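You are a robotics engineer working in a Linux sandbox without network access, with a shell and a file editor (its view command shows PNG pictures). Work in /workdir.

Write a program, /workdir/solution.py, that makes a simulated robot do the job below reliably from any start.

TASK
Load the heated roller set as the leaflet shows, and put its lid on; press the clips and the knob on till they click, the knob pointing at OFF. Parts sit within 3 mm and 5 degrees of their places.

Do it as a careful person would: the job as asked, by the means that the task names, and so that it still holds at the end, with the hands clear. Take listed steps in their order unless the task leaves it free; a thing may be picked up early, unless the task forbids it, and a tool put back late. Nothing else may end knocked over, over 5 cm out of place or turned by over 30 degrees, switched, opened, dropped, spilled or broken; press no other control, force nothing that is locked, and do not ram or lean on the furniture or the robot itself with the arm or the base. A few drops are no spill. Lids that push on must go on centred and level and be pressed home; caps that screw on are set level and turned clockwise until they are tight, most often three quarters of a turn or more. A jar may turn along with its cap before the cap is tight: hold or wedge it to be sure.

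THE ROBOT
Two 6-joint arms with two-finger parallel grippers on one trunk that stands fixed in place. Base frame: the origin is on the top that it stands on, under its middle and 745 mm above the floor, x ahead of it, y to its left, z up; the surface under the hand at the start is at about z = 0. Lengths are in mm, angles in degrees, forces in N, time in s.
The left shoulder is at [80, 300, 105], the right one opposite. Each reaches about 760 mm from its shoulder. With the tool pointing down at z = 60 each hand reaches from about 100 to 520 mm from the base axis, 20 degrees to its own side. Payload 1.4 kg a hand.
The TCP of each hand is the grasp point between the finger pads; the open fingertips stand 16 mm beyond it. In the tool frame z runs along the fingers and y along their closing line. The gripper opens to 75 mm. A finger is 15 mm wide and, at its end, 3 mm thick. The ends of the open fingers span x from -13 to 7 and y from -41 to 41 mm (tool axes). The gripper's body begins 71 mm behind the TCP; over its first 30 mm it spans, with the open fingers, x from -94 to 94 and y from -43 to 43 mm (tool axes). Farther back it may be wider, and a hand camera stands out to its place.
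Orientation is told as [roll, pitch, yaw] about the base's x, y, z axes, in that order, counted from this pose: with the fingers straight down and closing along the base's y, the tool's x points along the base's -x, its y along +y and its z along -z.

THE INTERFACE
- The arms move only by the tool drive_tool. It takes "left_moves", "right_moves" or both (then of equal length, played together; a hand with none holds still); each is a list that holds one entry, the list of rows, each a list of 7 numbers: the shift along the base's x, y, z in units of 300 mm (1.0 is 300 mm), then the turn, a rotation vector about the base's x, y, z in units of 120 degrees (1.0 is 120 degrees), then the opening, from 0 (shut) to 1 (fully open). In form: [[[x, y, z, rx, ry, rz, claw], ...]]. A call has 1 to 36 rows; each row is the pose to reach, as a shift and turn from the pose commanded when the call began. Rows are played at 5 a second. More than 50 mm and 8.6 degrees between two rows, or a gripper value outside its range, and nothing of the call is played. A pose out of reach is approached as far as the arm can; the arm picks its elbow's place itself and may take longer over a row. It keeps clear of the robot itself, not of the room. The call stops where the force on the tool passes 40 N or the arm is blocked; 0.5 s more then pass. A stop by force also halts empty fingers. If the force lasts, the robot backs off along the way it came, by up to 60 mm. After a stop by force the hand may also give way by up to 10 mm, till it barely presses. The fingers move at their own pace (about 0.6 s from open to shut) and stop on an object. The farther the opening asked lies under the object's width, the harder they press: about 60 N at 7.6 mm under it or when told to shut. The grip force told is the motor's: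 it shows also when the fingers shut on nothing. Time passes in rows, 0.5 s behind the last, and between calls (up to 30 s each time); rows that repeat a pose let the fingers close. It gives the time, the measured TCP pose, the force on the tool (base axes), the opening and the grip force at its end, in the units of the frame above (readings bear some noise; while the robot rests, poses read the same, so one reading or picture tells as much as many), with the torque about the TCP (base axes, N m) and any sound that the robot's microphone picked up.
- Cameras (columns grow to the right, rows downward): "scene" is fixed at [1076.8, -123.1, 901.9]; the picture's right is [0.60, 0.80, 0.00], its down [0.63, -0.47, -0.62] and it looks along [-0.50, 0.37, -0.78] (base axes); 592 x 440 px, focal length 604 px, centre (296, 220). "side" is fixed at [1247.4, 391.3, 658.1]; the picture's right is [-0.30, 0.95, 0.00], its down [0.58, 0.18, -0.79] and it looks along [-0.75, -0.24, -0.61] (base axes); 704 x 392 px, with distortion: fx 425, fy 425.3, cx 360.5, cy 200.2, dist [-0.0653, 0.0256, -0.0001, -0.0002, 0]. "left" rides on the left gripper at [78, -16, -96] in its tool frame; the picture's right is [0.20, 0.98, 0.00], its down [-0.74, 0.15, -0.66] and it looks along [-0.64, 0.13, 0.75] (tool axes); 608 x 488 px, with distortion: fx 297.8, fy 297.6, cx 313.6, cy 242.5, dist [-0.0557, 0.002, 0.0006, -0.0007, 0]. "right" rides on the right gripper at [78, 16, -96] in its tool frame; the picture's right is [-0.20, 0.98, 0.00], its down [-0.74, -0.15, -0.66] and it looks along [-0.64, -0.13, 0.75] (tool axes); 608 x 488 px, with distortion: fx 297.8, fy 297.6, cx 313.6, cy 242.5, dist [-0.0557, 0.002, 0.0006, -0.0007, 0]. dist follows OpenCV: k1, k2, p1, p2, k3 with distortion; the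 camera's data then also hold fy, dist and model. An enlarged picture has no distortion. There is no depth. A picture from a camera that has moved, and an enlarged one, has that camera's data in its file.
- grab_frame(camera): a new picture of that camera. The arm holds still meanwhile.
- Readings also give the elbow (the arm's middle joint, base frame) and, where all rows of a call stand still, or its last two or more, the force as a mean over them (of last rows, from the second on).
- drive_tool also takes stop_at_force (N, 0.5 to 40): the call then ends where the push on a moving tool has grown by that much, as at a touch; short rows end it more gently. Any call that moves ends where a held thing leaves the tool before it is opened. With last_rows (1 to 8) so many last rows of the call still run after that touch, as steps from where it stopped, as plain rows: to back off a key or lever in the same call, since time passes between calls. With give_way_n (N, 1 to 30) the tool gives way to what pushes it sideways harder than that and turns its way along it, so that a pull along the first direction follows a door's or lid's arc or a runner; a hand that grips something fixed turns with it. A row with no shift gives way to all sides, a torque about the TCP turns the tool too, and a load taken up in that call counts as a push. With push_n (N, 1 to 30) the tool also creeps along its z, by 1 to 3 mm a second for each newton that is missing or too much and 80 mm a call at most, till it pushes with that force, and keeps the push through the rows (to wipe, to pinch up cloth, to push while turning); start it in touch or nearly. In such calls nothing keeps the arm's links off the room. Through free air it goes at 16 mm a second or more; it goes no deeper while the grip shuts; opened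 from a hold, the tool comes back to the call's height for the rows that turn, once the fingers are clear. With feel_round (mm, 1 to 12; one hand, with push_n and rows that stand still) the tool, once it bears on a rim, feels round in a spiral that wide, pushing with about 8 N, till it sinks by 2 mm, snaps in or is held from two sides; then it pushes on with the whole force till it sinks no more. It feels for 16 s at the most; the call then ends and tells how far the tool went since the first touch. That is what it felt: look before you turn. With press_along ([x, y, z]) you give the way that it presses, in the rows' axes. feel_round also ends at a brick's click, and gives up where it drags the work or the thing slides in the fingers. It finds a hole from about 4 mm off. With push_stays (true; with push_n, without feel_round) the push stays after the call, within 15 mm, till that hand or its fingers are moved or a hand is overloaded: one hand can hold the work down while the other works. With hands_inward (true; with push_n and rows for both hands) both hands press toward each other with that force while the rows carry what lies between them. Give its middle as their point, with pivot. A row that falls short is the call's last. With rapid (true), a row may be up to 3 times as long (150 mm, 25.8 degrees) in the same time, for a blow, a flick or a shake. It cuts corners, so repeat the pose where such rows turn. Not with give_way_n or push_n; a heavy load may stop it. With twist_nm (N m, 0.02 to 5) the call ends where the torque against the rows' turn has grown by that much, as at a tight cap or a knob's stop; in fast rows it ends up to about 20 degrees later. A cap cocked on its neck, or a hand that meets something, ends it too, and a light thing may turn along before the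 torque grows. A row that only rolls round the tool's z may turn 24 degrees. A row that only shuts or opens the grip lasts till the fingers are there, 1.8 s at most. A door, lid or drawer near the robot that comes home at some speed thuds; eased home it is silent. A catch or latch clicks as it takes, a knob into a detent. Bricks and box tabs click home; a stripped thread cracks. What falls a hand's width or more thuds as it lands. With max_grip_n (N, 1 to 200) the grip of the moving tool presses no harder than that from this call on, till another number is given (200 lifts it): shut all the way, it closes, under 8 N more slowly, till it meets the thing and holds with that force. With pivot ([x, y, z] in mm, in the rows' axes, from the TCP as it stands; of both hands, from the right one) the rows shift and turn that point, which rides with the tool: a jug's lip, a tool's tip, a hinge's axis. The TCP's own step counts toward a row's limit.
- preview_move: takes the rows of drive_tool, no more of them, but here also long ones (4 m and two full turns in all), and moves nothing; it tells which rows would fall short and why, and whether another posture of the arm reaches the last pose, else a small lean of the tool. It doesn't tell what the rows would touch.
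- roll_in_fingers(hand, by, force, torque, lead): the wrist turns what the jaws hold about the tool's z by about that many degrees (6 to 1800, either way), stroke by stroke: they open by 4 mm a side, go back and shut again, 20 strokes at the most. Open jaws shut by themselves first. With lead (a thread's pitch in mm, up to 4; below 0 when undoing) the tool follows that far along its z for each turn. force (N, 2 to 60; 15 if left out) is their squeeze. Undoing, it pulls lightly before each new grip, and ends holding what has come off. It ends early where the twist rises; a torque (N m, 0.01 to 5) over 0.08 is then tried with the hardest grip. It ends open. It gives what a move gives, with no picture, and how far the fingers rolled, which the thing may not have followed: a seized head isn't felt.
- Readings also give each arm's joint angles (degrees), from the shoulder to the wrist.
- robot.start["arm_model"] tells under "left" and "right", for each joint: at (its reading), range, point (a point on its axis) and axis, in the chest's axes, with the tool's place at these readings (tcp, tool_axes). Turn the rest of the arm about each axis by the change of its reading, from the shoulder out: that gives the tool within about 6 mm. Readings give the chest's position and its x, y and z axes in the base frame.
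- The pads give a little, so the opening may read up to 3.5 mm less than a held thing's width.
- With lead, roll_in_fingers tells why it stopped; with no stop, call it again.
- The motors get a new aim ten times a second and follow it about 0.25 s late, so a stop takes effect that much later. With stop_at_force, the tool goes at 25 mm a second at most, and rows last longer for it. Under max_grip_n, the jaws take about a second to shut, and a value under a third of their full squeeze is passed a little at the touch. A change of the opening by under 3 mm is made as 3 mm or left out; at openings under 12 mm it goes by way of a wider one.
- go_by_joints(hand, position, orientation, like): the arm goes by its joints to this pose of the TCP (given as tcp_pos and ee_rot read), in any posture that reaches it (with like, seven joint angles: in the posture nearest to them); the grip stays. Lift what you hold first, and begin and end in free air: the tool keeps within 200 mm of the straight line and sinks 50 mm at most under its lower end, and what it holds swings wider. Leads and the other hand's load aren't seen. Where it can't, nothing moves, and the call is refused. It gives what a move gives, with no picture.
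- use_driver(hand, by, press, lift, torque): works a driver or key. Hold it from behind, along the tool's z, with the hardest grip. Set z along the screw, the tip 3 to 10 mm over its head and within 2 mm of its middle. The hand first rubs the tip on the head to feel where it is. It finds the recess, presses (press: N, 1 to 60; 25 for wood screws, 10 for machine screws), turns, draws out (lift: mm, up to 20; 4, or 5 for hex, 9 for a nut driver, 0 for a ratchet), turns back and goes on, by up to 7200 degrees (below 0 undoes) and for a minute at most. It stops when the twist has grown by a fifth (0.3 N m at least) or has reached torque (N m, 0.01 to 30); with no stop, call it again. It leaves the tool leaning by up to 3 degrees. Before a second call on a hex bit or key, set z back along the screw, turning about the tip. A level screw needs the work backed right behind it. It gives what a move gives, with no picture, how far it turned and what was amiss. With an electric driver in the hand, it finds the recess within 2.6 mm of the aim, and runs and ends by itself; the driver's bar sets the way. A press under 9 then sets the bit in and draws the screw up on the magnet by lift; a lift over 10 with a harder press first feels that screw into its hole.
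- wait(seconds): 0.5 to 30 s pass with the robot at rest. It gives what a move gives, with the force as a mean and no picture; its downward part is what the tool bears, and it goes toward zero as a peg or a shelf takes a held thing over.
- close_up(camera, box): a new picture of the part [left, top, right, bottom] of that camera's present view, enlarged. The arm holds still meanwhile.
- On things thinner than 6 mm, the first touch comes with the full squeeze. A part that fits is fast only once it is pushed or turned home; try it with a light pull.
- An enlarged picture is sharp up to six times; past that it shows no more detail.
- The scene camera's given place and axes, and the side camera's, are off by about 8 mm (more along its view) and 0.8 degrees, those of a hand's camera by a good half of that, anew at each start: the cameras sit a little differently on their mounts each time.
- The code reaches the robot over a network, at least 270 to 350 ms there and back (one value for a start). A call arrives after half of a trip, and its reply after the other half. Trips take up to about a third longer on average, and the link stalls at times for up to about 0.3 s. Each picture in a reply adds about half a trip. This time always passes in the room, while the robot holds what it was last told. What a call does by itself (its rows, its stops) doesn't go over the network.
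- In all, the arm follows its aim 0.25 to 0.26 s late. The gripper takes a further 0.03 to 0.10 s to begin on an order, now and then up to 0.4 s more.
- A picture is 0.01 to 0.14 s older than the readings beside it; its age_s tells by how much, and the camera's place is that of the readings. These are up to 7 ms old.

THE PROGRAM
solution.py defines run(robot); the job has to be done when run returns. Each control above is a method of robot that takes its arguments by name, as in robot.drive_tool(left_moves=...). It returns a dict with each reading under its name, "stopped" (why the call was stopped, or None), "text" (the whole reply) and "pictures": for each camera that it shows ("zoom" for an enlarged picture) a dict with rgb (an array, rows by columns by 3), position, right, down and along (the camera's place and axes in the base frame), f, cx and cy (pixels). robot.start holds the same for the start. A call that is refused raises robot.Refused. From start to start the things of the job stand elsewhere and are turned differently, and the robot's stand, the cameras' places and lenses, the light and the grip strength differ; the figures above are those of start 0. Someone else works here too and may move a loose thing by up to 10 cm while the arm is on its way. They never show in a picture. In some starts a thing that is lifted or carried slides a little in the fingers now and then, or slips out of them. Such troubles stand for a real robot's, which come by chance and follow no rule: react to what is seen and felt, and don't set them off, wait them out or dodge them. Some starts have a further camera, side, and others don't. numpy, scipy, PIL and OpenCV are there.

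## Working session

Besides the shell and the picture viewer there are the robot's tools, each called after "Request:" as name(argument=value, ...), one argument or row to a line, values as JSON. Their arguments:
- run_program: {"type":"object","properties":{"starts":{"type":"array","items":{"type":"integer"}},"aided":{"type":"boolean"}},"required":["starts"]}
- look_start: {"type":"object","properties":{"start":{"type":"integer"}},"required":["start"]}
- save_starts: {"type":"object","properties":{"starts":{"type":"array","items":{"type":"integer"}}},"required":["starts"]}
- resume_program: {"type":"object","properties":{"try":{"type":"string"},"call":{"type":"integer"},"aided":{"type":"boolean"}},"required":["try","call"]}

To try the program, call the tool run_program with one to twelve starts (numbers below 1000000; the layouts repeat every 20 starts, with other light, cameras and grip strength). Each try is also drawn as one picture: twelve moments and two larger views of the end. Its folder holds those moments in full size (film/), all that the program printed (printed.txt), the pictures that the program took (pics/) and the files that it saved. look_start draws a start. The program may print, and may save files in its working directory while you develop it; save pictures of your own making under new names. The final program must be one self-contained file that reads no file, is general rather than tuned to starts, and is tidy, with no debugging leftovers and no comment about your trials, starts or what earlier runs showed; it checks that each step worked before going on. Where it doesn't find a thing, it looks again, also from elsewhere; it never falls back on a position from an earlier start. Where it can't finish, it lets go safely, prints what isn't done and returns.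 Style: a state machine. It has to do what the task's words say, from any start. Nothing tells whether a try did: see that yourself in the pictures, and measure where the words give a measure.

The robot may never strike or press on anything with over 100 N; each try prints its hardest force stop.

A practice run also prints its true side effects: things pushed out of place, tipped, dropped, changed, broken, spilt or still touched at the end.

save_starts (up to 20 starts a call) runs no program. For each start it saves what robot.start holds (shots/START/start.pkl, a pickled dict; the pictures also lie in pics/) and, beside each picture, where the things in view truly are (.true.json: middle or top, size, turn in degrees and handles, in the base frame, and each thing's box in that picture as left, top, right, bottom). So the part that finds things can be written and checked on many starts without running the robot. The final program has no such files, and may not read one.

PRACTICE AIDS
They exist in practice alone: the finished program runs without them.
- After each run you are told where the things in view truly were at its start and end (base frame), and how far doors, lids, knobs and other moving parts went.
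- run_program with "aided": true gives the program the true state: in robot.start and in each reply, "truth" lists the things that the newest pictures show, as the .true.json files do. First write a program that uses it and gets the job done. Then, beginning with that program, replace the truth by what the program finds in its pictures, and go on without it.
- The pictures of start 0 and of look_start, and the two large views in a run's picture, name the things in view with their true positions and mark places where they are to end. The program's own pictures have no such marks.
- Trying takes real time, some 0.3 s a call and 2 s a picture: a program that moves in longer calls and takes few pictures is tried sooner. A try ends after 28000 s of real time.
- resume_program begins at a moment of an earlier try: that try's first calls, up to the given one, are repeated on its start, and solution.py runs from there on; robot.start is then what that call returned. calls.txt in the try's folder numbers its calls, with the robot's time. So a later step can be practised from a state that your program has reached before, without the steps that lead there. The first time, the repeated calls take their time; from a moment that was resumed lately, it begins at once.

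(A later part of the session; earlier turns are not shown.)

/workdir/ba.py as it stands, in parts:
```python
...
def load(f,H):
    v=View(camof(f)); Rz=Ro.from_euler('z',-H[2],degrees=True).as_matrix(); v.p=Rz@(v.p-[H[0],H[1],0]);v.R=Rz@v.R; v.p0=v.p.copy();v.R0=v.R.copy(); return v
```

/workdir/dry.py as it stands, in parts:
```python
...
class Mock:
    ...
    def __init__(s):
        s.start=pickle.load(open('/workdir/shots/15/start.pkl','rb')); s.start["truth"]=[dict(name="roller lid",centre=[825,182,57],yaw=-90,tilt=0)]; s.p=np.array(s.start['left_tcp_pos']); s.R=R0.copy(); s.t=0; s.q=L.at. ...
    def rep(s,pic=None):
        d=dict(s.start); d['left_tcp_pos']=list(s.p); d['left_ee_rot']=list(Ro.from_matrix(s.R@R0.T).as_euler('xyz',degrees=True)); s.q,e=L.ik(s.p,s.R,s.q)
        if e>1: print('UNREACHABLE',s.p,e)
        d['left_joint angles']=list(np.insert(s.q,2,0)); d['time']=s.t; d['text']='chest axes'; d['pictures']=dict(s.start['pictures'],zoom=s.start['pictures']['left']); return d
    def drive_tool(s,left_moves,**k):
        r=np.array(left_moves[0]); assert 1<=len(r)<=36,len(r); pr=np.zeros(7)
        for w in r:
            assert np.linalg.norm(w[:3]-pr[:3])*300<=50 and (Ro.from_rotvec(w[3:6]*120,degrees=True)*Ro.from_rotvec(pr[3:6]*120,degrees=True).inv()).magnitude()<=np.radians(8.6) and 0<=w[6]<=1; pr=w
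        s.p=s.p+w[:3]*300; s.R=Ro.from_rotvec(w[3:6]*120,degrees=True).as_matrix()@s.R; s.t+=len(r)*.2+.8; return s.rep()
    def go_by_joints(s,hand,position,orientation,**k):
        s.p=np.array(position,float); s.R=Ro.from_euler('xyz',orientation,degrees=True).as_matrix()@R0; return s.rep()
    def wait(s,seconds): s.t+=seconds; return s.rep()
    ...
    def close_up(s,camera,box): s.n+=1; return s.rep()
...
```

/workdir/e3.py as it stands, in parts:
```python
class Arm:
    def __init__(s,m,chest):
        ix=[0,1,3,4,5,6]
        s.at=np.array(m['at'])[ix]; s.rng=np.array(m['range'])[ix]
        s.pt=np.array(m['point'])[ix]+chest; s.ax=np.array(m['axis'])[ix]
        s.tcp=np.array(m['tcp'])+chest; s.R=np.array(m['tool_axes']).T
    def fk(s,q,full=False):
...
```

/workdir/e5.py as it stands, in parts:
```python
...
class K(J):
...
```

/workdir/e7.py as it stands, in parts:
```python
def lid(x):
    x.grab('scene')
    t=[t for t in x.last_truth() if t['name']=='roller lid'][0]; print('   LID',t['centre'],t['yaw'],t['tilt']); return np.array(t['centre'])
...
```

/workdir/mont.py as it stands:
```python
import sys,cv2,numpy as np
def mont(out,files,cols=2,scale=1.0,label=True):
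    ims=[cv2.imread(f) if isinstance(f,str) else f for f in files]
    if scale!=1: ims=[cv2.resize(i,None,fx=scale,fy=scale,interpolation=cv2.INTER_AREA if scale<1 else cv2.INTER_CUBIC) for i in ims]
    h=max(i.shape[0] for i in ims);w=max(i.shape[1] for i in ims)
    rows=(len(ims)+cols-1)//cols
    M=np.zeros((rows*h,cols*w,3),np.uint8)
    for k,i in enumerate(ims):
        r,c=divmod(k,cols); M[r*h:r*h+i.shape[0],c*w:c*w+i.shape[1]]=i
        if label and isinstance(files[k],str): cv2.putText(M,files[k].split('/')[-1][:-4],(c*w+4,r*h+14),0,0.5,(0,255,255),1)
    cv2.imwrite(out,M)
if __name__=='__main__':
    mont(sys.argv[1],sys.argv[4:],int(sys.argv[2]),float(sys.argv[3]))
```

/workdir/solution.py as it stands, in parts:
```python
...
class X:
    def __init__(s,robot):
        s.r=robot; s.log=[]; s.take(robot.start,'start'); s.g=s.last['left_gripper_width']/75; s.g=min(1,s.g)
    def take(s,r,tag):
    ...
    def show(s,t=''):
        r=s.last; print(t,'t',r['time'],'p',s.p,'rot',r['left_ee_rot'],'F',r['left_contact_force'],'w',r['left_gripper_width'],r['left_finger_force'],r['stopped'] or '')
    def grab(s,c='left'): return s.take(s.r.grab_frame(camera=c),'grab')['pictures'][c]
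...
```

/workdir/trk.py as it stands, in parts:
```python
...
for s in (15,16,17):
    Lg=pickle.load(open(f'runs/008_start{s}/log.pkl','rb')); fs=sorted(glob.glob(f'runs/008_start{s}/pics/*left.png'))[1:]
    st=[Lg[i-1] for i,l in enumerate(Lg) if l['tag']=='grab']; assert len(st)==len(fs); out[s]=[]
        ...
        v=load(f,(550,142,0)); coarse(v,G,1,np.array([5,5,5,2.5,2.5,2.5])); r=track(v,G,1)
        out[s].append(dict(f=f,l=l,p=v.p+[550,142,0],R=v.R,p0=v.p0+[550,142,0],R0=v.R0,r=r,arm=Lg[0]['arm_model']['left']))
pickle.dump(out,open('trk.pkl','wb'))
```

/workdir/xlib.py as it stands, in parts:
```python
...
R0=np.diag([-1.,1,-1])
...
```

```bash
mkdir -p /workdir/src && cd /workdir && cat > src/p1_kin.py <<'EOF'
"""Loads the heated roller set with the left arm: rollers, clips, knob, lid.

Lengths are in mm, angles in degrees and forces in N.
"""
import cv2
import numpy as np
from scipy.spatial.transform import Rotation

X, Y, Z = np.eye(3)


def turn(axis, degrees):
    """Rotation matrices about the x, y or z axis (0, 1, 2)."""
    angle = np.radians(degrees)
    i, j = (axis + 1) % 3, (axis + 2) % 3
    m = np.zeros(np.shape(angle) + (3, 3))
    m[..., axis, axis] = 1
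    m[..., i, i] = m[..., j, j] = np.cos(angle)
    m[..., j, i] = np.sin(angle)
    m[..., i, j] = -np.sin(angle)
    return m


def spin(vector):
    """Rotation matrix of a rotation vector."""
    return cv2.Rodrigues(np.radians(np.asarray(vector, float)))[0]


def spin_of(matrix):
    return Rotation.from_matrix(matrix).as_rotvec(degrees=True)


def hand_axes(heading, lean, roll=0.0):
    """Tool axes with the fingers leaning toward a heading and the camera under them."""
    return turn(2, heading) @ turn(1, 180 - np.asarray(lean, float)) @ turn(2, roll)


def bearing(vector):
    return np.degrees(np.arctan2(vector[1], vector[0]))


def wrap(degrees, period=360):
    return (degrees + period / 2) % period - period / 2


def norm(vectors):
    return np.linalg.norm(vectors, axis=-1)


class Kinematics:
    """Closed-form kinematics of the left arm, measured off the robot's own model."""

    USED = [0, 1, 3, 4, 5, 6]
    MASSES = np.array([1.2, 1.0, 0.45, 1.1])

    def __init__(self, start):
        model = start["arm_model"]["left"]
        at = np.array(model["at"])[self.USED]
        chest = np.array(start["chest position"])
        points = np.array(model["point"])[self.USED] + chest
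        self.limits = np.array(model["range"])[self.USED]
        self.base = points[0] * [1, 1, 0]
        flat = (points - self.base) @ turn(2, -at[0])
        self.shoulder = flat[1] * [1, 0, 1]
        upper, fore, wrist = np.diff(flat[1:5], axis=0)
        self.bend = bearing(fore[[2, 0]]) - at[1] - at[2]
        along = turn(1, at[1:4].sum())[:, 2]
        self.links = np.array([norm(upper), norm(fore), wrist @ along])
        pivot = self.base + turn(2, -at[0]) @ (flat[3] + self.links[2] * along)
        self.tool = np.array(model["tool_axes"]) @ (np.array(model["tcp"]) + chest - pivot)
        self.limits[2, 0] = 4 - self.bend

    def chain(self, q):
        """The six joints' points and axes, and the tool's place and axes."""
        yaw = turn(2, -q[..., 0])
        pitch = np.cumsum(q[..., 1:4], -1) + [0, self.bend, 0]
        steps = self.links[:, None] * turn(1, pitch)[..., 2]
        flat = np.concatenate([0 * steps[..., :1, :], np.cumsum(steps, -2)], -2) + self.shoulder
        joints = self.base + flat @ np.swapaxes(yaw, -1, -2)
        wrist = yaw @ turn(1, pitch[..., 2])
        axes = wrist @ turn(0, 90 - q[..., 4]) @ turn(2, -q[..., 5])
        side = yaw[..., 1]
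        lines = np.stack([-yaw[..., 2], side, side, side, -wrist[..., 0], -axes[..., 2]], -2)
        points = joints[..., [0, 0, 1, 2, 3, 3], :]
        points[..., 0, :] = self.base
        return points, lines, joints[..., 3, :] + axes @ self.tool, axes

    def pose(self, q):
        return self.chain(q)[2:]

    def jacobian(self, q, point=None):
        """Shift of a point on the tool, and the tool's turn, for a degree of each joint."""
        points, lines, place, _ = self.chain(q)
        point = place if point is None else point
        return np.vstack([np.radians(np.cross(lines, point - points)).T, lines.T])

    def weight(self, q):
        """The torque of the arm's own weight about each joint, in N m."""
        points, lines, _, axes = self.chain(q)
        middles = np.stack([points[..., 1:3, :].mean(-2), points[..., 2:4, :].mean(-2),
                            points[..., 4, :], points[..., 4, :] + 40 * axes[..., 2]], -2)
        arms = middles[..., None, :, :] - points[..., :, None, :]
        levers = (np.cross(arms, -Z) * lines[..., :, None, :]).sum(-1)
        carried = np.arange(4) >= np.array([0, 0, 1, 2, 3, 3])[:, None]
        return 0.00981 * (levers * carried) @ self.MASSES

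    def solve(self, place, axes):
        """Joint angles for tool poses, and by how much (mm or degrees) each is out of reach."""
        pivot = place - axes @ self.tool - self.base
        yaw = -np.degrees(np.arctan2(pivot[..., 1], pivot[..., 0]))
        m = turn(2, yaw) @ axes
        pitch = np.degrees(np.arctan2(m[..., 0, 2], m[..., 2, 2]))
        pitch = wrap(pitch - 150) + 150
        upper, fore, wrist = self.links
        out = norm(pivot[..., :2]) - self.shoulder[0] - wrist * np.sin(np.radians(pitch))
        up = pivot[..., 2] - self.shoulder[2] - wrist * np.cos(np.radians(pitch))
        span = np.hypot(out, up)
        elbow = np.arccos(np.clip((span ** 2 - upper ** 2 - fore ** 2) / (2 * upper * fore), -1, 1))
        elbow = np.maximum(elbow, np.radians(self.limits[2, 0] + self.bend))
        reached = np.array([fore * np.sin(elbow), upper + fore * np.cos(elbow)])
        shoulder = np.degrees(np.arctan2(out, up) - np.arctan2(*reached))
        elbow = np.degrees(elbow) - self.bend
        q = np.stack([yaw, shoulder, elbow, pitch - shoulder - elbow,
                      90 + np.degrees(np.arcsin(np.clip(m[..., 1, 2], -1, 1))),
                      -np.degrees(np.arctan2(m[..., 1, 0], m[..., 1, 1]))], -1)
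        kept = np.clip(q, *self.limits.T)
        return kept, abs(span - np.hypot(*reached)) + abs(q - kept).max(-1)
EOF
cat > fit2.py <<'EOF'
exec(open('src/p1_kin.py').read())
import pickle
from scipy.optimize import least_squares
np.set_printoptions(precision=2,suppress=True,linewidth=200)
T=pickle.load(open('trk.pkl','rb'))
for s in T:
    Lg=pickle.load(open(f'runs/008_start{s}/log.pkl','rb')); K=Kinematics(Lg[0]); print(K.shoulder,K.links,K.bend,K.tool)
    D=[d for d in T[s] if d['r']]
    Q=np.array([d['l']['left_joint angles'] for d in D])[:,K.USED]; P=np.array([d['l']['left_tcp_pos'] for d in D]); p,R=K.pose(Q); print('fk err',abs(p-P).max(0),'ik',abs(K.solve(p,R)[0]-Q).max())
    Rr=Rotation.from_euler('xyz',[d['l']['left_ee_rot'] for d in D],degrees=True).as_matrix()@turn(1,180.)
    p0=np.array([d['p0'] for d in D]);R0=np.array([d['R0'] for d in D]); pt=np.array([d['p'] for d in D]);Rt=np.array([d['R'] for d in D])
    mp=np.einsum('nji,nj->ni',Rr,p0-P).mean(0); mR=Rotation.from_matrix(np.swapaxes(Rr,1,2)@R0).mean().as_matrix()
    Rr=R0@mR.T; Pr=p0-Rr@mp; Q2=K.solve(Pr,Rr)[0]; print('creep',abs(Q2-Q).max(0),(Q2-Q).std(0)); Q=Q2
    G=K.weight(Q); E=np.array([d['l']['c'] for d in D])-Q
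    allq=[(l['time'],np.array(l['left_joint angles'])[K.USED]) for l in Lg if 'left_joint angles' in l]; b=np.zeros(6); B={}
    for (t0,a),(t1,c) in zip(allq,allq[1:]):
        b=np.clip(b+(c-a)/.2,-1,1); B[t1]=b
    B=np.array([B[d['l']['time']] for d in D])
    feats=dict(off=(np.ones_like(Q),3),comp=(G,1),play=(B,.3),tanh=(np.tanh(E/.4),.3),err=(E,.3),gain=((Q-Q.mean(0))/57,1),sgn=(np.tanh(G/.1),.5),s2=(np.sin(np.radians(2*Q)),.5),c2=(np.cos(np.radians(2*Q)),.5))
    for use in (['off'],['off','comp'],['off','comp','play'],['off','comp','tanh'],['off','comp','play','err'],['off','comp','play','gain'],['off','comp','play','sgn'],['off','comp','play','err','gain','sgn'],['off','comp','play','err','gain','sgn','s2','c2']):
        def res(x):
            dq=sum(x[12+6*i:18+6*i]*feats[u][0] for i,u in enumerate(use)); p,R=K.pose(Q+dq); p=p@spin(x[9:12]).T+x[6:9]; R=spin(x[9:12])@R
            pc=p+R@(mp+x[:3]); Rc=R@spin(x[3:6])@mR; dR=Rt@np.swapaxes(Rc,1,2); tt=pt+np.einsum('nij,nj->ni',dR,p-pc)
            return np.c_[tt-p,3*spin_of(dR)]
        sig=np.r_[[4]*3,[.5]*3,[2]*3,[.1]*3,np.repeat([feats[u][1] for u in use],6)]
        r=least_squares(lambda x:np.r_[res(x).ravel()/.4,x/sig],0*sig,loss='soft_l1'); e=res(r.x)
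        print(use,np.sqrt((e**2).mean(0))/[1,1,1,3,3,3],np.median(abs(e),0)/[1,1,1,3,3,3])
        if len(use)==6: print(r.x[:12]); [print('     ',u,r.x[12+6*i:18+6*i]) for i,u in enumerate(use)]
EOF
python3 fit2.py
```

```text
[ 20.  -0. 105.] [264.07 252.19  73.95] -13.749104948257141 [ 43.96   0.06 166.35]
fk err [0.64 0.89 0.83] ik 5.684341886080802e-14
creep [0.25 0.18 0.39 1.23 1.08 1.48] [0.05 0.06 0.14 0.34 0.27 0.46]
['off'] [0.43 1.28 0.67 0.14 0.28 0.17] [0.26 0.96 0.37 0.1  0.23 0.09]
['off', 'comp'] [0.41 1.23 0.55 0.14 0.08 0.16] [0.26 0.99 0.38 0.09 0.04 0.09]
['off', 'comp', 'play'] [0.43 1.19 0.5  0.15 0.08 0.16] [0.32 0.73 0.32 0.11 0.05 0.07]
['off', 'comp', 'tanh'] [0.29 0.44 0.24 0.06 0.05 0.06] [0.18 0.21 0.13 0.03 0.04 0.03]
['off', 'comp', 'play', 'err'] [0.29 0.45 0.15 0.06 0.04 0.05] [0.19 0.25 0.11 0.02 0.02 0.04]
['off', 'comp', 'play', 'gain'] [0.42 1.15 0.49 0.14 0.07 0.15] [0.35 0.69 0.29 0.11 0.05 0.07]
['off', 'comp', 'play', 'sgn'] [0.4  1.19 0.5  0.15 0.06 0.16] [0.3  0.74 0.31 0.11 0.04 0.08]
['off', 'comp', 'play', 'err', 'gain', 'sgn'] [0.22 0.45 0.14 0.05 0.03 0.05] [0.18 0.26 0.1  0.02 0.01 0.03]
[-3.38 -1.85  0.69  0.4  -0.24  0.02  7.69  4.49 -4.87  0.34 -0.63 -0.02]
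      off [-0.85 -0.02  0.07  1.3  -2.73  2.  ]
      comp [-0.    0.06 -0.01  0.47  0.14  0.  ]
      play [-0.02 -0.   -0.   -0.01 -0.01 -0.01]
      err [-0.35 -0.06 -0.02 -0.04 -0.14 -0.11]
      gain [-0.18 -0.11  0.05  0.08 -0.08 -0.09]
      sgn [-0.   -0.    0.    0.26  0.01  0.  ]
['off', 'comp', 'play', 'err', 'gain', 'sgn', 's2', 'c2'] [0.21 0.43 0.14 0.05 0.03 0.05] [0.17 0.22 0.1  0.02 0.01 0.03]
[ 20.   -0.  105.1] [264.01 252.27  73.99] -13.764599618725235 [ 44.09   0.08 166.28]
fk err [0.48 0.73 0.81] ik 1.2079226507921703e-13
creep [0.23 0.23 0.35 1.21 1.13 1.56] [0.07 0.08 0.14 0.37 0.28 0.47]
['off'] [0.41 1.24 0.34 0.13 0.24 0.17] [0.26 0.85 0.14 0.08 0.17 0.09]
['off', 'comp'] [0.37 1.16 0.3  0.12 0.1  0.16] [0.25 0.99 0.13 0.08 0.05 0.08]
['off', 'comp', 'play'] [0.37 1.08 0.31 0.14 0.1  0.15] [0.24 0.73 0.16 0.09 0.05 0.08]
['off', 'comp', 'tanh'] [0.3  0.28 0.28 0.05 0.07 0.06] [0.16 0.17 0.14 0.02 0.04 0.04]
['off', 'comp', 'play', 'err'] [0.28 0.32 0.24 0.05 0.07 0.06] [0.14 0.17 0.08 0.03 0.03 0.04]
['off', 'comp', 'play', 'gain'] [0.37 1.07 0.31 0.13 0.1  0.15] [0.24 0.68 0.14 0.09 0.05 0.09]
['off', 'comp', 'play', 'sgn'] [0.35 1.08 0.31 0.14 0.09 0.15] [0.22 0.72 0.16 0.1  0.05 0.08]
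['off', 'comp', 'play', 'err', 'gain', 'sgn'] [0.25 0.32 0.24 0.05 0.07 0.06] [0.15 0.18 0.08 0.03 0.03 0.03]
[-8.02  1.86  7.89  0.18 -0.54 -0.11 -5.08  1.93 -1.22  0.09 -0.45  0.03]
      off [ 0.32 -0.71  0.51 -2.51  0.94  4.05]
      comp [0.   0.07 0.02 0.27 0.03 0.  ]
      play [-0.02  0.01  0.   -0.    0.   -0.03]
      err [-0.35 -0.04 -0.03 -0.05 -0.14 -0.09]
      gain [ 0.04 -0.19  0.    0.06  0.12 -0.13]
      sgn [ 0.   -0.02  0.01  0.19  0.09  0.  ]
['off', 'comp', 'play', 'err', 'gain', 'sgn', 's2', 'c2'] [0.25 0.32 0.21 0.05 0.07 0.06] [0.17 0.19 0.07 0.02 0.02 0.03]
[ 20.    0.  104.9] [264.06 252.21  73.93] -13.759638276181946 [ 43.98  -0.04 166.39]
fk err [0.62 0.87 0.76] ik 8.526512829121202e-14
creep [0.15 0.18 0.34 1.02 0.97 1.51] [0.05 0.06 0.1  0.3  0.26 0.44]
['off'] [0.41 1.16 0.64 0.12 0.26 0.16] [0.18 1.03 0.33 0.08 0.24 0.09]
['off', 'comp'] [0.4  1.12 0.5  0.12 0.06 0.15] [0.21 1.05 0.39 0.09 0.04 0.09]
['off', 'comp', 'play'] [0.39 0.93 0.49 0.12 0.06 0.14] [0.21 0.46 0.32 0.07 0.02 0.09]
['off', 'comp', 'tanh'] [0.23 0.38 0.18 0.05 0.04 0.06] [0.13 0.13 0.14 0.03 0.02 0.03]
['off', 'comp', 'play', 'err'] [0.24 0.41 0.15 0.05 0.04 0.05] [0.13 0.18 0.1  0.02 0.02 0.03]
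['off', 'comp', 'play', 'gain'] [0.39 0.91 0.47 0.12 0.06 0.14] [0.23 0.42 0.29 0.07 0.03 0.09]
['off', 'comp', 'play', 'sgn'] [0.37 0.92 0.48 0.12 0.05 0.14] [0.22 0.44 0.3  0.08 0.02 0.09]
['off', 'comp', 'play', 'err', 'gain', 'sgn'] [0.19 0.4  0.14 0.05 0.03 0.05] [0.11 0.19 0.09 0.02 0.02 0.03]
[-1.31  1.77  4.39 -0.19 -0.34 -0.08  2.02  1.1  -2.29  0.12 -0.19 -0.02]
      off [ 0.05 -0.24 -0.15  0.86  0.25  1.1 ]
      comp [ 0.    0.05 -0.03  0.3   0.18 -0.  ]
      play [-0.02 -0.01  0.   -0.01 -0.01 -0.  ]
      err [-0.39 -0.06 -0.03 -0.04 -0.15 -0.11]
      gain [ 0.21 -0.06  0.   -0.02 -0.22  0.05]
      sgn [-0.   -0.01 -0.    0.28 -0.06  0.  ]
['off', 'comp', 'play', 'err', 'gain', 'sgn', 's2', 'c2'] [0.19 0.39 0.13 0.05 0.03 0.05] [0.08 0.17 0.09 0.02 0.02 0.03]
```

```bash
cd /workdir && python3 - <<'EOF'
s=open('fit2.py').read()
a=s.index("    feats=dict")
s=s[:a]+'''    KP=np.array([80,80,80,10,10,10.]); Ld=G-KP*np.radians(E)
    for t0,t1,extra in ((.3,.1,0),(1,.3,0),(2,.6,0),(1,.3,1),(1,.3,2)):
        F=[np.ones_like(Q),Ld,np.tanh(Ld/np.repeat([t0,t1],3)),(Q-Q.mean(0))/57]
        def res(x):
            dq=sum(x[12+6*i:18+6*i]*f for i,f in enumerate(F)); l0=K.links.copy(); K.links=l0+x[36:39]; p,R=K.pose(Q+dq); K.links=l0; p=p@spin(x[9:12]).T+x[6:9]; R=spin(x[9:12])@R
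            pc=p+R@(mp+x[:3]); Rc=R@spin(x[3:6])@mR; dR=Rt@np.swapaxes(Rc,1,2); tt=pt+np.einsum('nij,nj->ni',dR,p-pc)
            return np.c_[tt-p,3*spin_of(dR)]
        sig=np.r_[[4]*3,[.5]*3,[3]*3,[.3 if extra else 1e-3]*3,[2.5]*6,[.1]*3,[.4]*3,[.3]*6,[.3 if extra>1 else 1e-3]*6,[1 if extra>1 else 1e-3]*3]
        r=least_squares(lambda x:np.r_[res(x*sig).ravel()/.3,x],0*sig,loss='soft_l1'); x=r.x*sig; e=res(x)
        print(t0,t1,extra,np.sqrt((e**2).mean(0))/[1,1,1,3,3,3],np.median(abs(e),0)/[1,1,1,3,3,3])
        if t0==1: print('    ',x[:12],'\\n    ',x[12:18],x[18:24],x[24:30],'\\n    ',x[30:] if extra>1 else '')
'''
open('fit3.py','w').write(s)
EOF
python3 fit3.py | grep -v -e creep -e "fk err" -e '^ *$'
```

```text
[ 20.  -0. 105.] [264.07 252.19  73.95] -13.749104948257141 [ 43.96   0.06 166.35]
0.3 0.1 0 [0.25 0.47 0.35 0.1  0.03 0.17] [0.1  0.2  0.13 0.04 0.02 0.14]
1 0.3 0 [0.25 0.46 0.35 0.1  0.03 0.17] [0.16 0.26 0.13 0.04 0.02 0.13]
     [-3.96 -2.13  0.35  0.4  -0.33  0.01  6.71  2.19 -3.31  0.   -0.   -0.  ] 
     [-0.81 -0.6  -0.04  1.75 -2.27  1.76] [-0.17  0.05  0.02  0.22  0.43  0.17] [0.49 0.03 0.   0.2  0.13 0.16] 
2 0.6 0 [0.28 0.49 0.35 0.1  0.04 0.17] [0.17 0.32 0.11 0.04 0.02 0.13]
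1 0.3 1 [0.22 0.44 0.14 0.03 0.03 0.05] [0.17 0.22 0.1  0.02 0.01 0.02]
     [-3.85 -1.94  0.36  0.43 -0.28  0.01  8.37  4.64 -6.5   0.31 -0.96 -0.11] 
     [-0.94  0.19 -0.17  1.77 -2.76  2.03] [-0.24  0.05  0.02  0.22  0.35  0.09] [0.58 0.07 0.   0.21 0.15 0.17] 
1 0.3 2 [0.21 0.42 0.14 0.03 0.02 0.05] [0.15 0.26 0.1  0.02 0.01 0.02]
     [-3.9  -1.9   0.26  0.42 -0.3   0.    8.14  4.56 -6.57  0.27 -1.04 -0.11] 
     [-0.94  0.32 -0.27  1.89 -2.76  2.01] [-0.18  0.04  0.02  0.19  0.28  0.07] [ 0.52  0.08 -0.    0.21  0.17  0.17] 
     [-0.21  0.02  0.02 -0.1  -0.17 -0.06  0.    0.14  0.34]
[ 20.   -0.  105.1] [264.01 252.27  73.99] -13.764599618725235 [ 44.09   0.08 166.28]
0.3 0.1 0 [0.3  0.25 0.29 0.09 0.07 0.1 ] [0.15 0.12 0.11 0.03 0.04 0.06]
1 0.3 0 [0.29 0.33 0.29 0.09 0.07 0.1 ] [0.17 0.18 0.13 0.03 0.05 0.07]
     [-8.03  1.61  8.46  0.16 -0.71 -0.13 -6.4   1.29  0.18  0.   -0.    0.  ] 
     [ 0.3  -0.74  0.37 -2.22  1.12  3.92] [-0.05  0.03  0.03  0.26  0.35  0.1 ] [ 0.35 -0.01  0.    0.1   0.17  0.16] 
2 0.6 0 [0.29 0.35 0.29 0.09 0.07 0.1 ] [0.17 0.22 0.1  0.03 0.04 0.07]
1 0.3 1 [0.27 0.32 0.26 0.04 0.07 0.05] [0.17 0.19 0.12 0.02 0.03 0.03]
     [-8.01  1.74  8.48  0.19 -0.65 -0.13 -4.08  1.98 -1.2   0.05 -0.75  0.16] 
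     [ 0.43 -0.07  0.32 -2.24  0.89  4.05] [-0.07  0.04  0.03  0.28  0.32  0.1 ] [ 0.38 -0.    0.    0.1   0.18  0.18] 
1 0.3 2 [0.26 0.31 0.25 0.04 0.06 0.05] [0.16 0.18 0.09 0.02 0.03 0.03]
     [-8.24  1.83  8.23  0.19 -0.64 -0.13 -3.63  1.66 -1.87  0.02 -0.82  0.15] 
     [ 0.42 -0.03  0.36 -2.18  0.9   4.04] [-0.07  0.03  0.02  0.26  0.12  0.07] [0.38 0.01 0.   0.1  0.23 0.16] 
     [-0.03  0.1  -0.   -0.03 -0.22 -0.1   0.21 -0.28  0.01]
[ 20.    0.  104.9] [264.06 252.21  73.93] -13.759638276181946 [ 43.98  -0.04 166.39]
0.3 0.1 0 [0.19 0.39 0.19 0.06 0.03 0.08] [0.1  0.12 0.1  0.03 0.03 0.06]
1 0.3 0 [0.22 0.41 0.2  0.07 0.04 0.07] [0.15 0.17 0.1  0.02 0.03 0.05]
     [-1.44  1.63  4.3  -0.2  -0.33 -0.09  1.52  0.52 -1.82  0.   -0.   -0.  ] 
     [ 0.07 -0.27 -0.51  1.11  0.38  1.01] [-0.06  0.04  0.02  0.22  0.28  0.1 ] [ 0.39 -0.03 -0.01  0.15  0.19  0.16] 
2 0.6 0 [0.24 0.43 0.2  0.07 0.05 0.07] [0.13 0.16 0.1  0.02 0.02 0.05]
1 0.3 1 [0.2  0.39 0.15 0.04 0.04 0.05] [0.14 0.17 0.09 0.02 0.02 0.02]
     [-1.42  1.66  4.28 -0.2  -0.3  -0.09  2.34  1.29 -2.87  0.03 -0.58 -0.09] 
     [-0.03  0.26 -0.53  1.1   0.2   1.11] [-0.07  0.04  0.02  0.23  0.32  0.08] [ 0.41 -0.02 -0.01  0.15  0.18  0.16] 
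1 0.3 2 [0.2  0.38 0.14 0.04 0.03 0.05] [0.11 0.14 0.09 0.02 0.02 0.02]
     [-1.7   1.77  3.75 -0.19 -0.39 -0.09  2.27  1.2  -3.32  0.05 -0.54 -0.08] 
     [-0.03  0.19 -0.53  1.26  0.2   1.11] [-0.07  0.04  0.02  0.19  0.19  0.09] [ 0.41 -0.01 -0.01  0.15  0.23  0.16] 
     [ 0.04  0.03 -0.01 -0.08 -0.15  0.06  0.14  0.06  0.68]
```

```bash
cd /workdir
mkdir -p exp && cat > src/p2_arm.py <<'EOF'


class Interrupted(Exception):
    """A step did not go as planned; the state machine decides what comes next."""


class Arm:
    """Drives the soft joints, adding to each aim what friction will take off it.

    All joint angles here are readings, not true angles.
    """

    STIFFNESS = np.radians([80, 80, 80, 10, 10, 10])
    LAG_ROWS = np.array([0.3, 0.3, 0.3, 0.7, 0.7, 0.7])
    MAX_OPENING = 75.0

    def __init__(self, robot):
        self.robot = robot
        self.kin = Kinematics(robot.start)
        self.friction = np.array([[0.75, 1.4, 1.05, 1.6, 1.3, 1.05],
                                  [0.75, 1.9, 1.5, 1.6, 1.3, 1.05]])
        self.opening = self.MAX_OPENING
        self.read(robot.start)
        self.aim = self.q
        self.aim_known = False

    def read(self, reply):
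        self.width = reply["left_gripper_width"]
        self.force = np.array(reply["left_contact_force"])
        self.reply = reply
        rough = np.array(reply["left_joint angles"])[self.kin.USED]
        self.q = self.sharpen(rough, reply["left_tcp_pos"], self.kin.pose(rough)[1], 1.0)

    def sharpen(self, q, place, axes, trust):
        """Joint angles near q that fit a reported tool pose."""
        for _ in range(2):
            now, now_axes = self.kin.pose(q)
            scale = np.repeat([0.3, 1 / trust], 3)
            jacobian = self.kin.jacobian(q) * scale[:, None]
            miss = np.r_[place - now, spin_of(axes @ now_axes.T)] * scale
            q = q + np.linalg.solve(jacobian.T @ jacobian + 0.3 * np.eye(6), jacobian.T @ miss)
        return q

    def rows_between(self, a, b, shift=46.0, swing=8.2):
        (place_a, axes_a), (place_b, axes_b) = self.kin.pose(a), self.kin.pose(b)
        return max(norm(place_b - place_a) / shift, norm(spin_of(axes_b @ axes_a.T)) / swing)

    def send(self, aims):
        """Plays joint aims as rows; returns why the arm was stopped, if it was."""
        rows = [self.aim]
        for aim in np.clip(aims, *self.kin.limits.T):
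            parts = int(self.rows_between(rows[-1], aim)) + 1
            rows += list(np.linspace(rows[-1], aim, parts + 1)[1:])
        for first in range(1, len(rows), 36):
            chunk = np.array(rows[first:first + 36])
            origin, origin_axes = self.kin.pose(self.aim)
            places, axes = self.kin.pose(chunk)
            table = np.c_[(places - origin) / 300, spin_of(axes @ origin_axes.T) / 120,
                          np.full(len(chunk), self.opening / self.MAX_OPENING)]
            self.read(self.robot.drive_tool(left_moves=[table.tolist()]))
            self.aim = chunk[-1]
            if self.reply["stopped"]:
                self.aim, self.aim_known = self.q, False
                return self.reply["stopped"]
        return None

    def anchor(self, q):
        """Goes to q by an absolute order, after which the aim is known again."""
        place, axes = self.kin.pose(q)
        angles = Rotation.from_matrix(axes @ turn(1, 180)).as_euler("xyz", degrees=True)
        self.read(self.robot.go_by_joints(hand="left", position=place.tolist(),
                                          orientation=angles.tolist()))
        self.aim, self.aim_known = q, True

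    def slack(self):
        """The aim offset at which friction holds each joint equally well both ways."""
        return (self.friction[0] - self.friction[1]) / 2

    def torque_for(self, q, force):
        """The aim offset that makes the tool push with a force."""
        return np.degrees(self.kin.jacobian(q)[:3].T @ force) / 1000 / self.STIFFNESS

    def follow(self, path, push=None, dwell=2, learn=False):
        """Follows joint angles, one row each, and comes to rest with the joints unstrained."""
        path = np.vstack([self.q, path])
        steps = np.diff(path, axis=0)
        way, run, ways = np.zeros(6), np.zeros(6), []
        for step in steps:
            run = np.where(step * run > 0, run + step, step)
            way = np.where(abs(run) > 0.08, np.sign(run), way)
            ways.append(way)
        ways = np.array(ways)
        offsets = ways * np.where(ways > 0, *self.friction) + (ways == 0) * self.slack()
        leads = self.LAG_ROWS * np.vstack([(steps[1:] + steps[:-1]) / 2, np.zeros(6)])
        extra = 0 if push is None else self.torque_for(path[-1], push)
        aims = [path[0] + offsets[0]] + list(path[1:] + offsets + leads)
        aims += [aims[-1]] * dwell + [path[-1] + self.slack()]
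        stopped = self.send(np.array(aims) + extra)
        if learn and not stopped:
            slid = np.flatnonzero(abs(run) > 1.5)
            short = np.clip((path[-1] - self.q) * way, -0.6, 0.6)
            self.friction[(way[slid] < 0).astype(int), slid] += 0.25 * short[slid]
        return stopped

    def paced(self, path, speed, ease=False):
        """Resamples a dense joint path into rows, at a tool speed in mm a row."""
        places, axes = self.kin.pose(path)
        swings = norm(spin_of(axes[1:] @ np.swapaxes(axes[:-1], 1, 2)))
        cost = np.maximum(norm(np.diff(places, axis=0)) / speed, swings / 7)
        total = np.r_[0, np.cumsum(cost + 1e-6)]
        shares = np.ones(int(np.ceil(total[-1] + ease)))
        if ease:
            shares[-2:] = [0.65, 0.3][-len(shares):]
        marks = np.cumsum(shares) / shares.sum() * total[-1]
        return np.stack([np.interp(marks, total, joint) for joint in path.T], -1)

    def grip(self, opening):
        self.opening = float(np.clip(opening, 0, self.MAX_OPENING))
        self.send([self.aim])
EOF
cat > exp/log.py <<'EOF'


import pickle, time
np.set_printoptions(precision=2, suppress=True, linewidth=200)
class Logged:
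    def __init__(s, robot):
        s.r = robot; s.start = robot.start; s.Refused = robot.Refused; s.arm = None
        s.log = [dict({k: v for k, v in robot.start.items() if k != 'pictures'}, call='start')]
    def __getattr__(s, name):
        def call(**k):
            r = getattr(s.r, name)(**k)
            d = {a: b for a, b in r.items() if a != 'pictures'}; d['call'] = name; d['args'] = k
            if s.arm is not None: d['aim0'] = s.arm.aim.copy(); d['q0'] = s.arm.q.copy(); d['opening'] = s.arm.opening; d['width'] = s.arm.width
            s.log.append(d)
            if r.get('stopped'): print('STOPPED', len(s.log) - 1, r['stopped'])
            return r
        return call
    def save(s): pickle.dump(s.log, open('log.pkl', 'wb'))
def goto(arm, p, az, tilt, roll=0, speed=36):
    q, short = arm.kin.solve(np.array(p, float), hand_axes(az, tilt, roll))
    if short > .5: print('short', p, az, tilt, short)
    arm.follow(arm.paced(np.linspace(arm.q, q, 12), speed, True), learn=True); return q
EOF
cat > exp/e8.py <<'EOF'
def run(robot):
    robot = Logged(robot); arm = robot.arm = Arm(robot); K = arm.kin; rng = np.random.default_rng(1); rec = []
    arm.anchor(K.solve(np.array([400, 280, 160.]), hand_axes(0, 20))[0])
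    def shot(box=None):
        robot.close_up(camera='left', box=[0, 0, 608, 488])
        if box: robot.close_up(camera='left', box=box)
    def at(P, half):
        p, R = K.pose(arm.q); c = R.T @ (np.array(P) - p) - [78, -16, -96]; c = np.array([[.2, .98, 0], [-.74, .15, -.66], [-.64, .13, .75]]) @ c
        u, v = 313 + 298 * c[0] / c[2], 242 + 298 * c[1] / c[2]; h = half * 298 / c[2]
        b = [int(max(0, u - h)), int(max(0, v - h * .8)), int(min(608, u + h)), int(min(488, v + h * .8))]; print(P, b)
        return b if b[2] - b[0] > 30 and b[3] - b[1] > 30 else None
    try:
        for p, az, tilt, P, half in [([470, 170, 170], -15, 20, None, 0), ([440, 150, 125], -5, 12, [430, 160, 60], 70), ([440, 100, 125], -30, 15, [430, 100, 60], 70),
                ([450, 170, 130], -75, 12, [430, 190, 60], 60), ([470, 130, 135], 35, 15, [430, 120, 60], 70), ([400, 200, 125], -10, -8, [425, 214, 55], 50),
                ([470, 270, 110], -25, 15, [450, 285, 25], 60), ([500, 230, 125], -60, 25, [490, 287, 27], 50), ([500, 255, 75], -80, 45, [490, 287, 27], 45),
                ([440, 255, 75], -80, 35, [425, 285, 20], 40), ([540, 285, 80], -5, 32, [520, 287, 27], 60), ([500, 120, 170], -65, 35, None, 0), ([590, 130, 170], -55, 55, None, 0),
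                ([690, 215, 190], -15, 68, [825, 182, 80], 120), ([560, 240, 200], -20, 42, None, 0)]:
            goto(arm, p, az, tilt); shot(at(P, half) if P else None)
        for i in range(14):
            x = rng.choice([510, 562, 614, 666]); y = rng.choice([90, 142, 194]); tilt = 34 + (x - 510) / 52 * 9.5; az = bearing([x - 60, y - 300])
            goto(arm, [330, rng.uniform(150, 280), 170], rng.uniform(-50, 10), 30); 
            q0 = arm.q; q = goto(arm, [x, y, 160], az, tilt); rec.append(('big', q0, q, arm.q, arm.friction.copy()))
            for k in range(3):
                d = rng.uniform(.15, 1.2, 6) * rng.choice([-1, 1], 6) * (rng.random(6) < .7); q0 = arm.q
                arm.follow([q0 + d]); rec.append(('small', q0, q0 + d, arm.q, arm.friction.copy()))
            q0 = arm.q; robot.wait(seconds=.5); arm.read(robot.log[-1]); rec.append(('wait', q0, q0, arm.q, arm.friction.copy()))
    finally:
        robot.save(); pickle.dump(rec, open('rec.pkl', 'wb')); print(arm.friction)
EOF
cat > mk.sh <<'EOF'
#!/bin/sh
# mk.sh [experiment files]: builds solution.py from the parts
cd /workdir && cat src/p*.py "$@" > solution.py
EOF
chmod +x mk.sh; ./mk.sh exp/log.py exp/e8.py; python3 dry.py
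```

```text
[430, 160, 60] [207, 15, 473, 229]
[430, 100, 60] [177, 6, 450, 224]
[430, 190, 60] [176, 0, 422, 181]
[430, 120, 60] [219, 0, 522, 177]
short [400, 200, 125] -10 -8 6.183962541550244
[425, 214, 55] [263, 98, 435, 235]
[450, 285, 25] [223, 0, 458, 163]
[490, 287, 27] [280, 0, 533, 59]
[490, 287, 27] [192, 0, 476, 183]
[425, 285, 20] [205, 0, 430, 146]
[520, 287, 27] [188, 0, 484, 211]
[825, 182, 80] [168, 0, 494, 164]
[[0.75 1.71 1.24 1.62 1.31 1.05]
 [0.74 1.72 1.21 1.64 1.29 1.03]]
dry ok t 227.4000000000002 pics 26
```

```bash
cd /workdir && sed -i 's/(\[400, 200, 125\], -10, -8/([390, 205, 125], -10, -8/; s/(\[500, 230, 125\], -60, 25/([495, 275, 115], -60, 25/; s/(\[690, 215, 190\], -15, 68/([700, 215, 150], -12, 62/; s/(\[470, 130, 135\], 35, 15/([455, 130, 135], 35, 15/' exp/e8.py && ./mk.sh exp/log.py exp/e8.py; python3 dry.py | grep -e short -e dry
```

```text
short [390, 205, 125] -10 -8 4.095457741712693
dry ok t 227.8000000000002 pics 26
```

Request:
run_program(
  starts=[14,19],
  aided=true,
)

```text
start 14: the program ran to its end; ended at 255 s after 126 calls; force stops 0; side effects: none; picture: runs/014_start14/film.png
truly, at the start (base frame, mm): roller heater middle [550.0, 142.0, 53.0], turned 180.0 degrees; large roller middle [345.0, 282.0, 40.0], turned -180.0 degrees; large roller middle [279.0, 216.0, 40.0], turned 180.0 degrees; large roller middle [213.0, 150.0, 40.0], turned 180.0 degrees; roller lid middle [825.0, 182.0, 57.0], turned -90.0 degrees; large roller middle [345.0, 84.0, 40.0], turned 180.0 degrees; medium roller middle [279.0, 282.0, 40.0], turned -180.0 degrees; medium roller middle [213.0, 216.0, 40.0], turned 180.0 degrees; medium roller middle [345.0, 150.0, 40.0], turned 180.0 degrees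; medium roller middle [279.0, 84.0, 40.0], turned 180.0 degrees; small roller middle [213.0, 282.0, 40.0], turned -180.0 degrees; small roller middle [345.0, 216.0, 40.0], turned 180.0 degrees; small roller middle [279.0, 150.0, 40.0], turned 180.0 degrees; small roller middle [213.0, 84.0, 40.0], turned 180.0 degrees; roller clip middle [670.0, 287.0, 27.0], turned -175.0 degrees; roller clip middle [610.0, 287.0, 27.0], turned 172.0 degrees
truly, at the end (base frame, mm): roller heater middle [550.0, 142.0, 53.0], turned 180.0 degrees; large roller middle [345.0, 282.0, 40.0], turned -180.0 degrees; large roller middle [279.0, 216.0, 40.0], turned 180.0 degrees; large roller middle [213.0, 150.0, 40.0], turned 180.0 degrees; roller lid middle [825.0, 182.0, 57.0], turned -90.0 degrees; large roller middle [345.0, 84.0, 40.0], turned 180.0 degrees; medium roller middle [279.0, 282.0, 40.0], turned -180.0 degrees; medium roller middle [213.0, 216.0, 40.0], turned 180.0 degrees; medium roller middle [345.0, 150.0, 40.0], turned 180.0 degrees; medium roller middle [279.0, 84.0, 40.0], turned 180.0 degrees; small roller middle [213.0, 282.0, 40.0], turned -180.0 degrees; small roller middle [345.0, 216.0, 40.0], turned 180.0 degrees; small roller middle [279.0, 150.0, 40.0], turned 180.0 degrees; small roller middle [213.0, 84.0, 40.0], turned 180.0 degrees; roller clip middle [670.0, 287.0, 27.0], turned -175.0 degrees; roller clip middle [610.0, 287.0, 27.0], turned 172.0 degrees
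[430, 160, 60] [208, 11, 480, 229]
[430, 100, 60] [175, 1, 453, 224]
[430, 190, 60] [181, 0, 426, 187]
[430, 120, 60] [196, 0, 480, 193]
short [390, 205, 125] -10 -8 4.110862873520659
[425, 214, 55] [254, 133, 415, 262]
[450, 285, 25] [219, 0, 456, 166]
[490, 287, 27] [238, 0, 437, 146]
[490, 287, 27] [191, 0, 475, 192]
[425, 285, 20] [199, 0, 427, 143]
[520, 287, 27] [190, 0, 486, 213]
[825, 182, 80] [150, 0, 459, 230]
[[0.64 1.57 1.08 1.   1.27 0.96]
 [0.63 1.25 1.66 1.1  1.26 0.86]]

start 19: the program ran to its end; ended at 260 s after 126 calls; force stops 0; side effects: none; picture: runs/014_start19/film.png
truly, at the start (base frame, mm): roller heater middle [550.0, 142.0, 53.0], turned 180.0 degrees; large roller middle [345.0, 282.0, 40.0], turned -180.0 degrees; large roller middle [279.0, 216.0, 40.0], turned 180.0 degrees; large roller middle [213.0, 150.0, 40.0], turned 180.0 degrees; roller lid middle [825.0, 182.0, 57.0], turned -90.0 degrees; large roller middle [345.0, 84.0, 40.0], turned 180.0 degrees; medium roller middle [279.0, 282.0, 40.0], turned -180.0 degrees; medium roller middle [213.0, 216.0, 40.0], turned 180.0 degrees; medium roller middle [345.0, 150.0, 40.0], turned 180.0 degrees; medium roller middle [279.0, 84.0, 40.0], turned 180.0 degrees; small roller middle [213.0, 282.0, 40.0], turned -180.0 degrees; small roller middle [345.0, 216.0, 40.0], turned 180.0 degrees; small roller middle [279.0, 150.0, 40.0], turned 180.0 degrees; small roller middle [213.0, 84.0, 40.0], turned 180.0 degrees; roller clip middle [670.0, 287.0, 27.0], turned -175.0 degrees; roller clip middle [610.0, 287.0, 27.0], turned 172.0 degrees
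truly, at the end (base frame, mm): roller heater middle [550.0, 142.0, 53.0], turned 180.0 degrees; large roller middle [345.0, 282.0, 40.0], turned -180.0 degrees; large roller middle [279.0, 216.0, 40.0], turned 180.0 degrees; large roller middle [213.0, 150.0, 40.0], turned 180.0 degrees; roller lid middle [825.0, 182.0, 57.0], turned -90.0 degrees; large roller middle [345.0, 84.0, 40.0], turned 180.0 degrees; medium roller middle [279.0, 282.0, 40.0], turned -180.0 degrees; medium roller middle [213.0, 216.0, 40.0], turned 180.0 degrees; medium roller middle [345.0, 150.0, 40.0], turned 180.0 degrees; medium roller middle [279.0, 84.0, 40.0], turned 180.0 degrees; small roller middle [213.0, 282.0, 40.0], turned -180.0 degrees; small roller middle [345.0, 216.0, 40.0], turned 180.0 degrees; small roller middle [279.0, 150.0, 40.0], turned 180.0 degrees; small roller middle [213.0, 84.0, 40.0], turned 180.0 degrees; roller clip middle [670.0, 287.0, 27.0], turned -175.0 degrees; roller clip middle [610.0, 287.0, 27.0], turned 172.0 degrees
[430, 160, 60] [204, 19, 476, 237]
[430, 100, 60] [178, 3, 454, 224]
[430, 190, 60] [177, 0, 424, 185]
[430, 120, 60] [197, 0, 482, 193]
short [390, 205, 125] -10 -8 4.092070549278915
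[425, 214, 55] [253, 130, 416, 260]
[450, 285, 25] [219, 0, 457, 163]
[490, 287, 27] [239, 0, 438, 146]
[490, 287, 27] [188, 0, 474, 181]
[425, 285, 20] [201, 0, 427, 145]
[520, 287, 27] [188, 0, 484, 215]
[825, 182, 80] [151, 0, 458, 229]
[[0.65 1.42 1.   1.15 1.02 0.72]
 [0.51 1.24 1.34 1.38 0.89 0.68]]
```

```bash
cd /workdir && cat > an1.py <<'EOF'
exec(open('src/p1_kin.py').read())
import pickle,sys
import matplotlib; matplotlib.use('Agg'); import matplotlib.pyplot as plt
np.set_printoptions(precision=2,suppress=True,linewidth=200)
fig,ax=plt.subplots(2,3,figsize=(13,7))
for run,col in zip(sys.argv[1:],'rb'):
    rec=pickle.load(open(f'runs/{run}/rec.pkl','rb')); K=Kinematics(pickle.load(open(f'runs/{run}/log.pkl','rb'))[0])
    for kind in ('big','small','wait'):
        r=[x for x in rec if x[0]==kind]; q0,q,g=[np.array([x[i] for x in r]) for i in (1,2,3)]
        e=K.pose(g)[0]-K.pose(q)[0]; print(run,kind,'mean',(g-q).mean(0),'std',(g-q).std(0),'tcp rms',np.sqrt((e**2).mean(0)))
        if kind=='small':
            for j in range(6): ax.flat[j].plot((q-q0)[:,j],(g-q0)[:,j],col+'.'); ax.flat[j].plot([-1.2,1.2],[-1.2,1.2],'k',lw=.5); ax.flat[j].grid(True)
plt.tight_layout(); plt.savefig('v/m1.png',dpi=80)
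EOF
python3 an1.py 014_start14 014_start19; P=runs/014_start14/pics; python3 mont.py v/m2.png 6 0.5 $(ls $P/*zoom.png)
```

```text
Traceback (most recent call last):
  File "/workdir/an1.py", line 3, in <module>
    import matplotlib; matplotlib.use('Agg'); import matplotlib.pyplot as plt
    ^^^^^^^^^^^^^^^^^
ModuleNotFoundError: No module named 'matplotlib'
```

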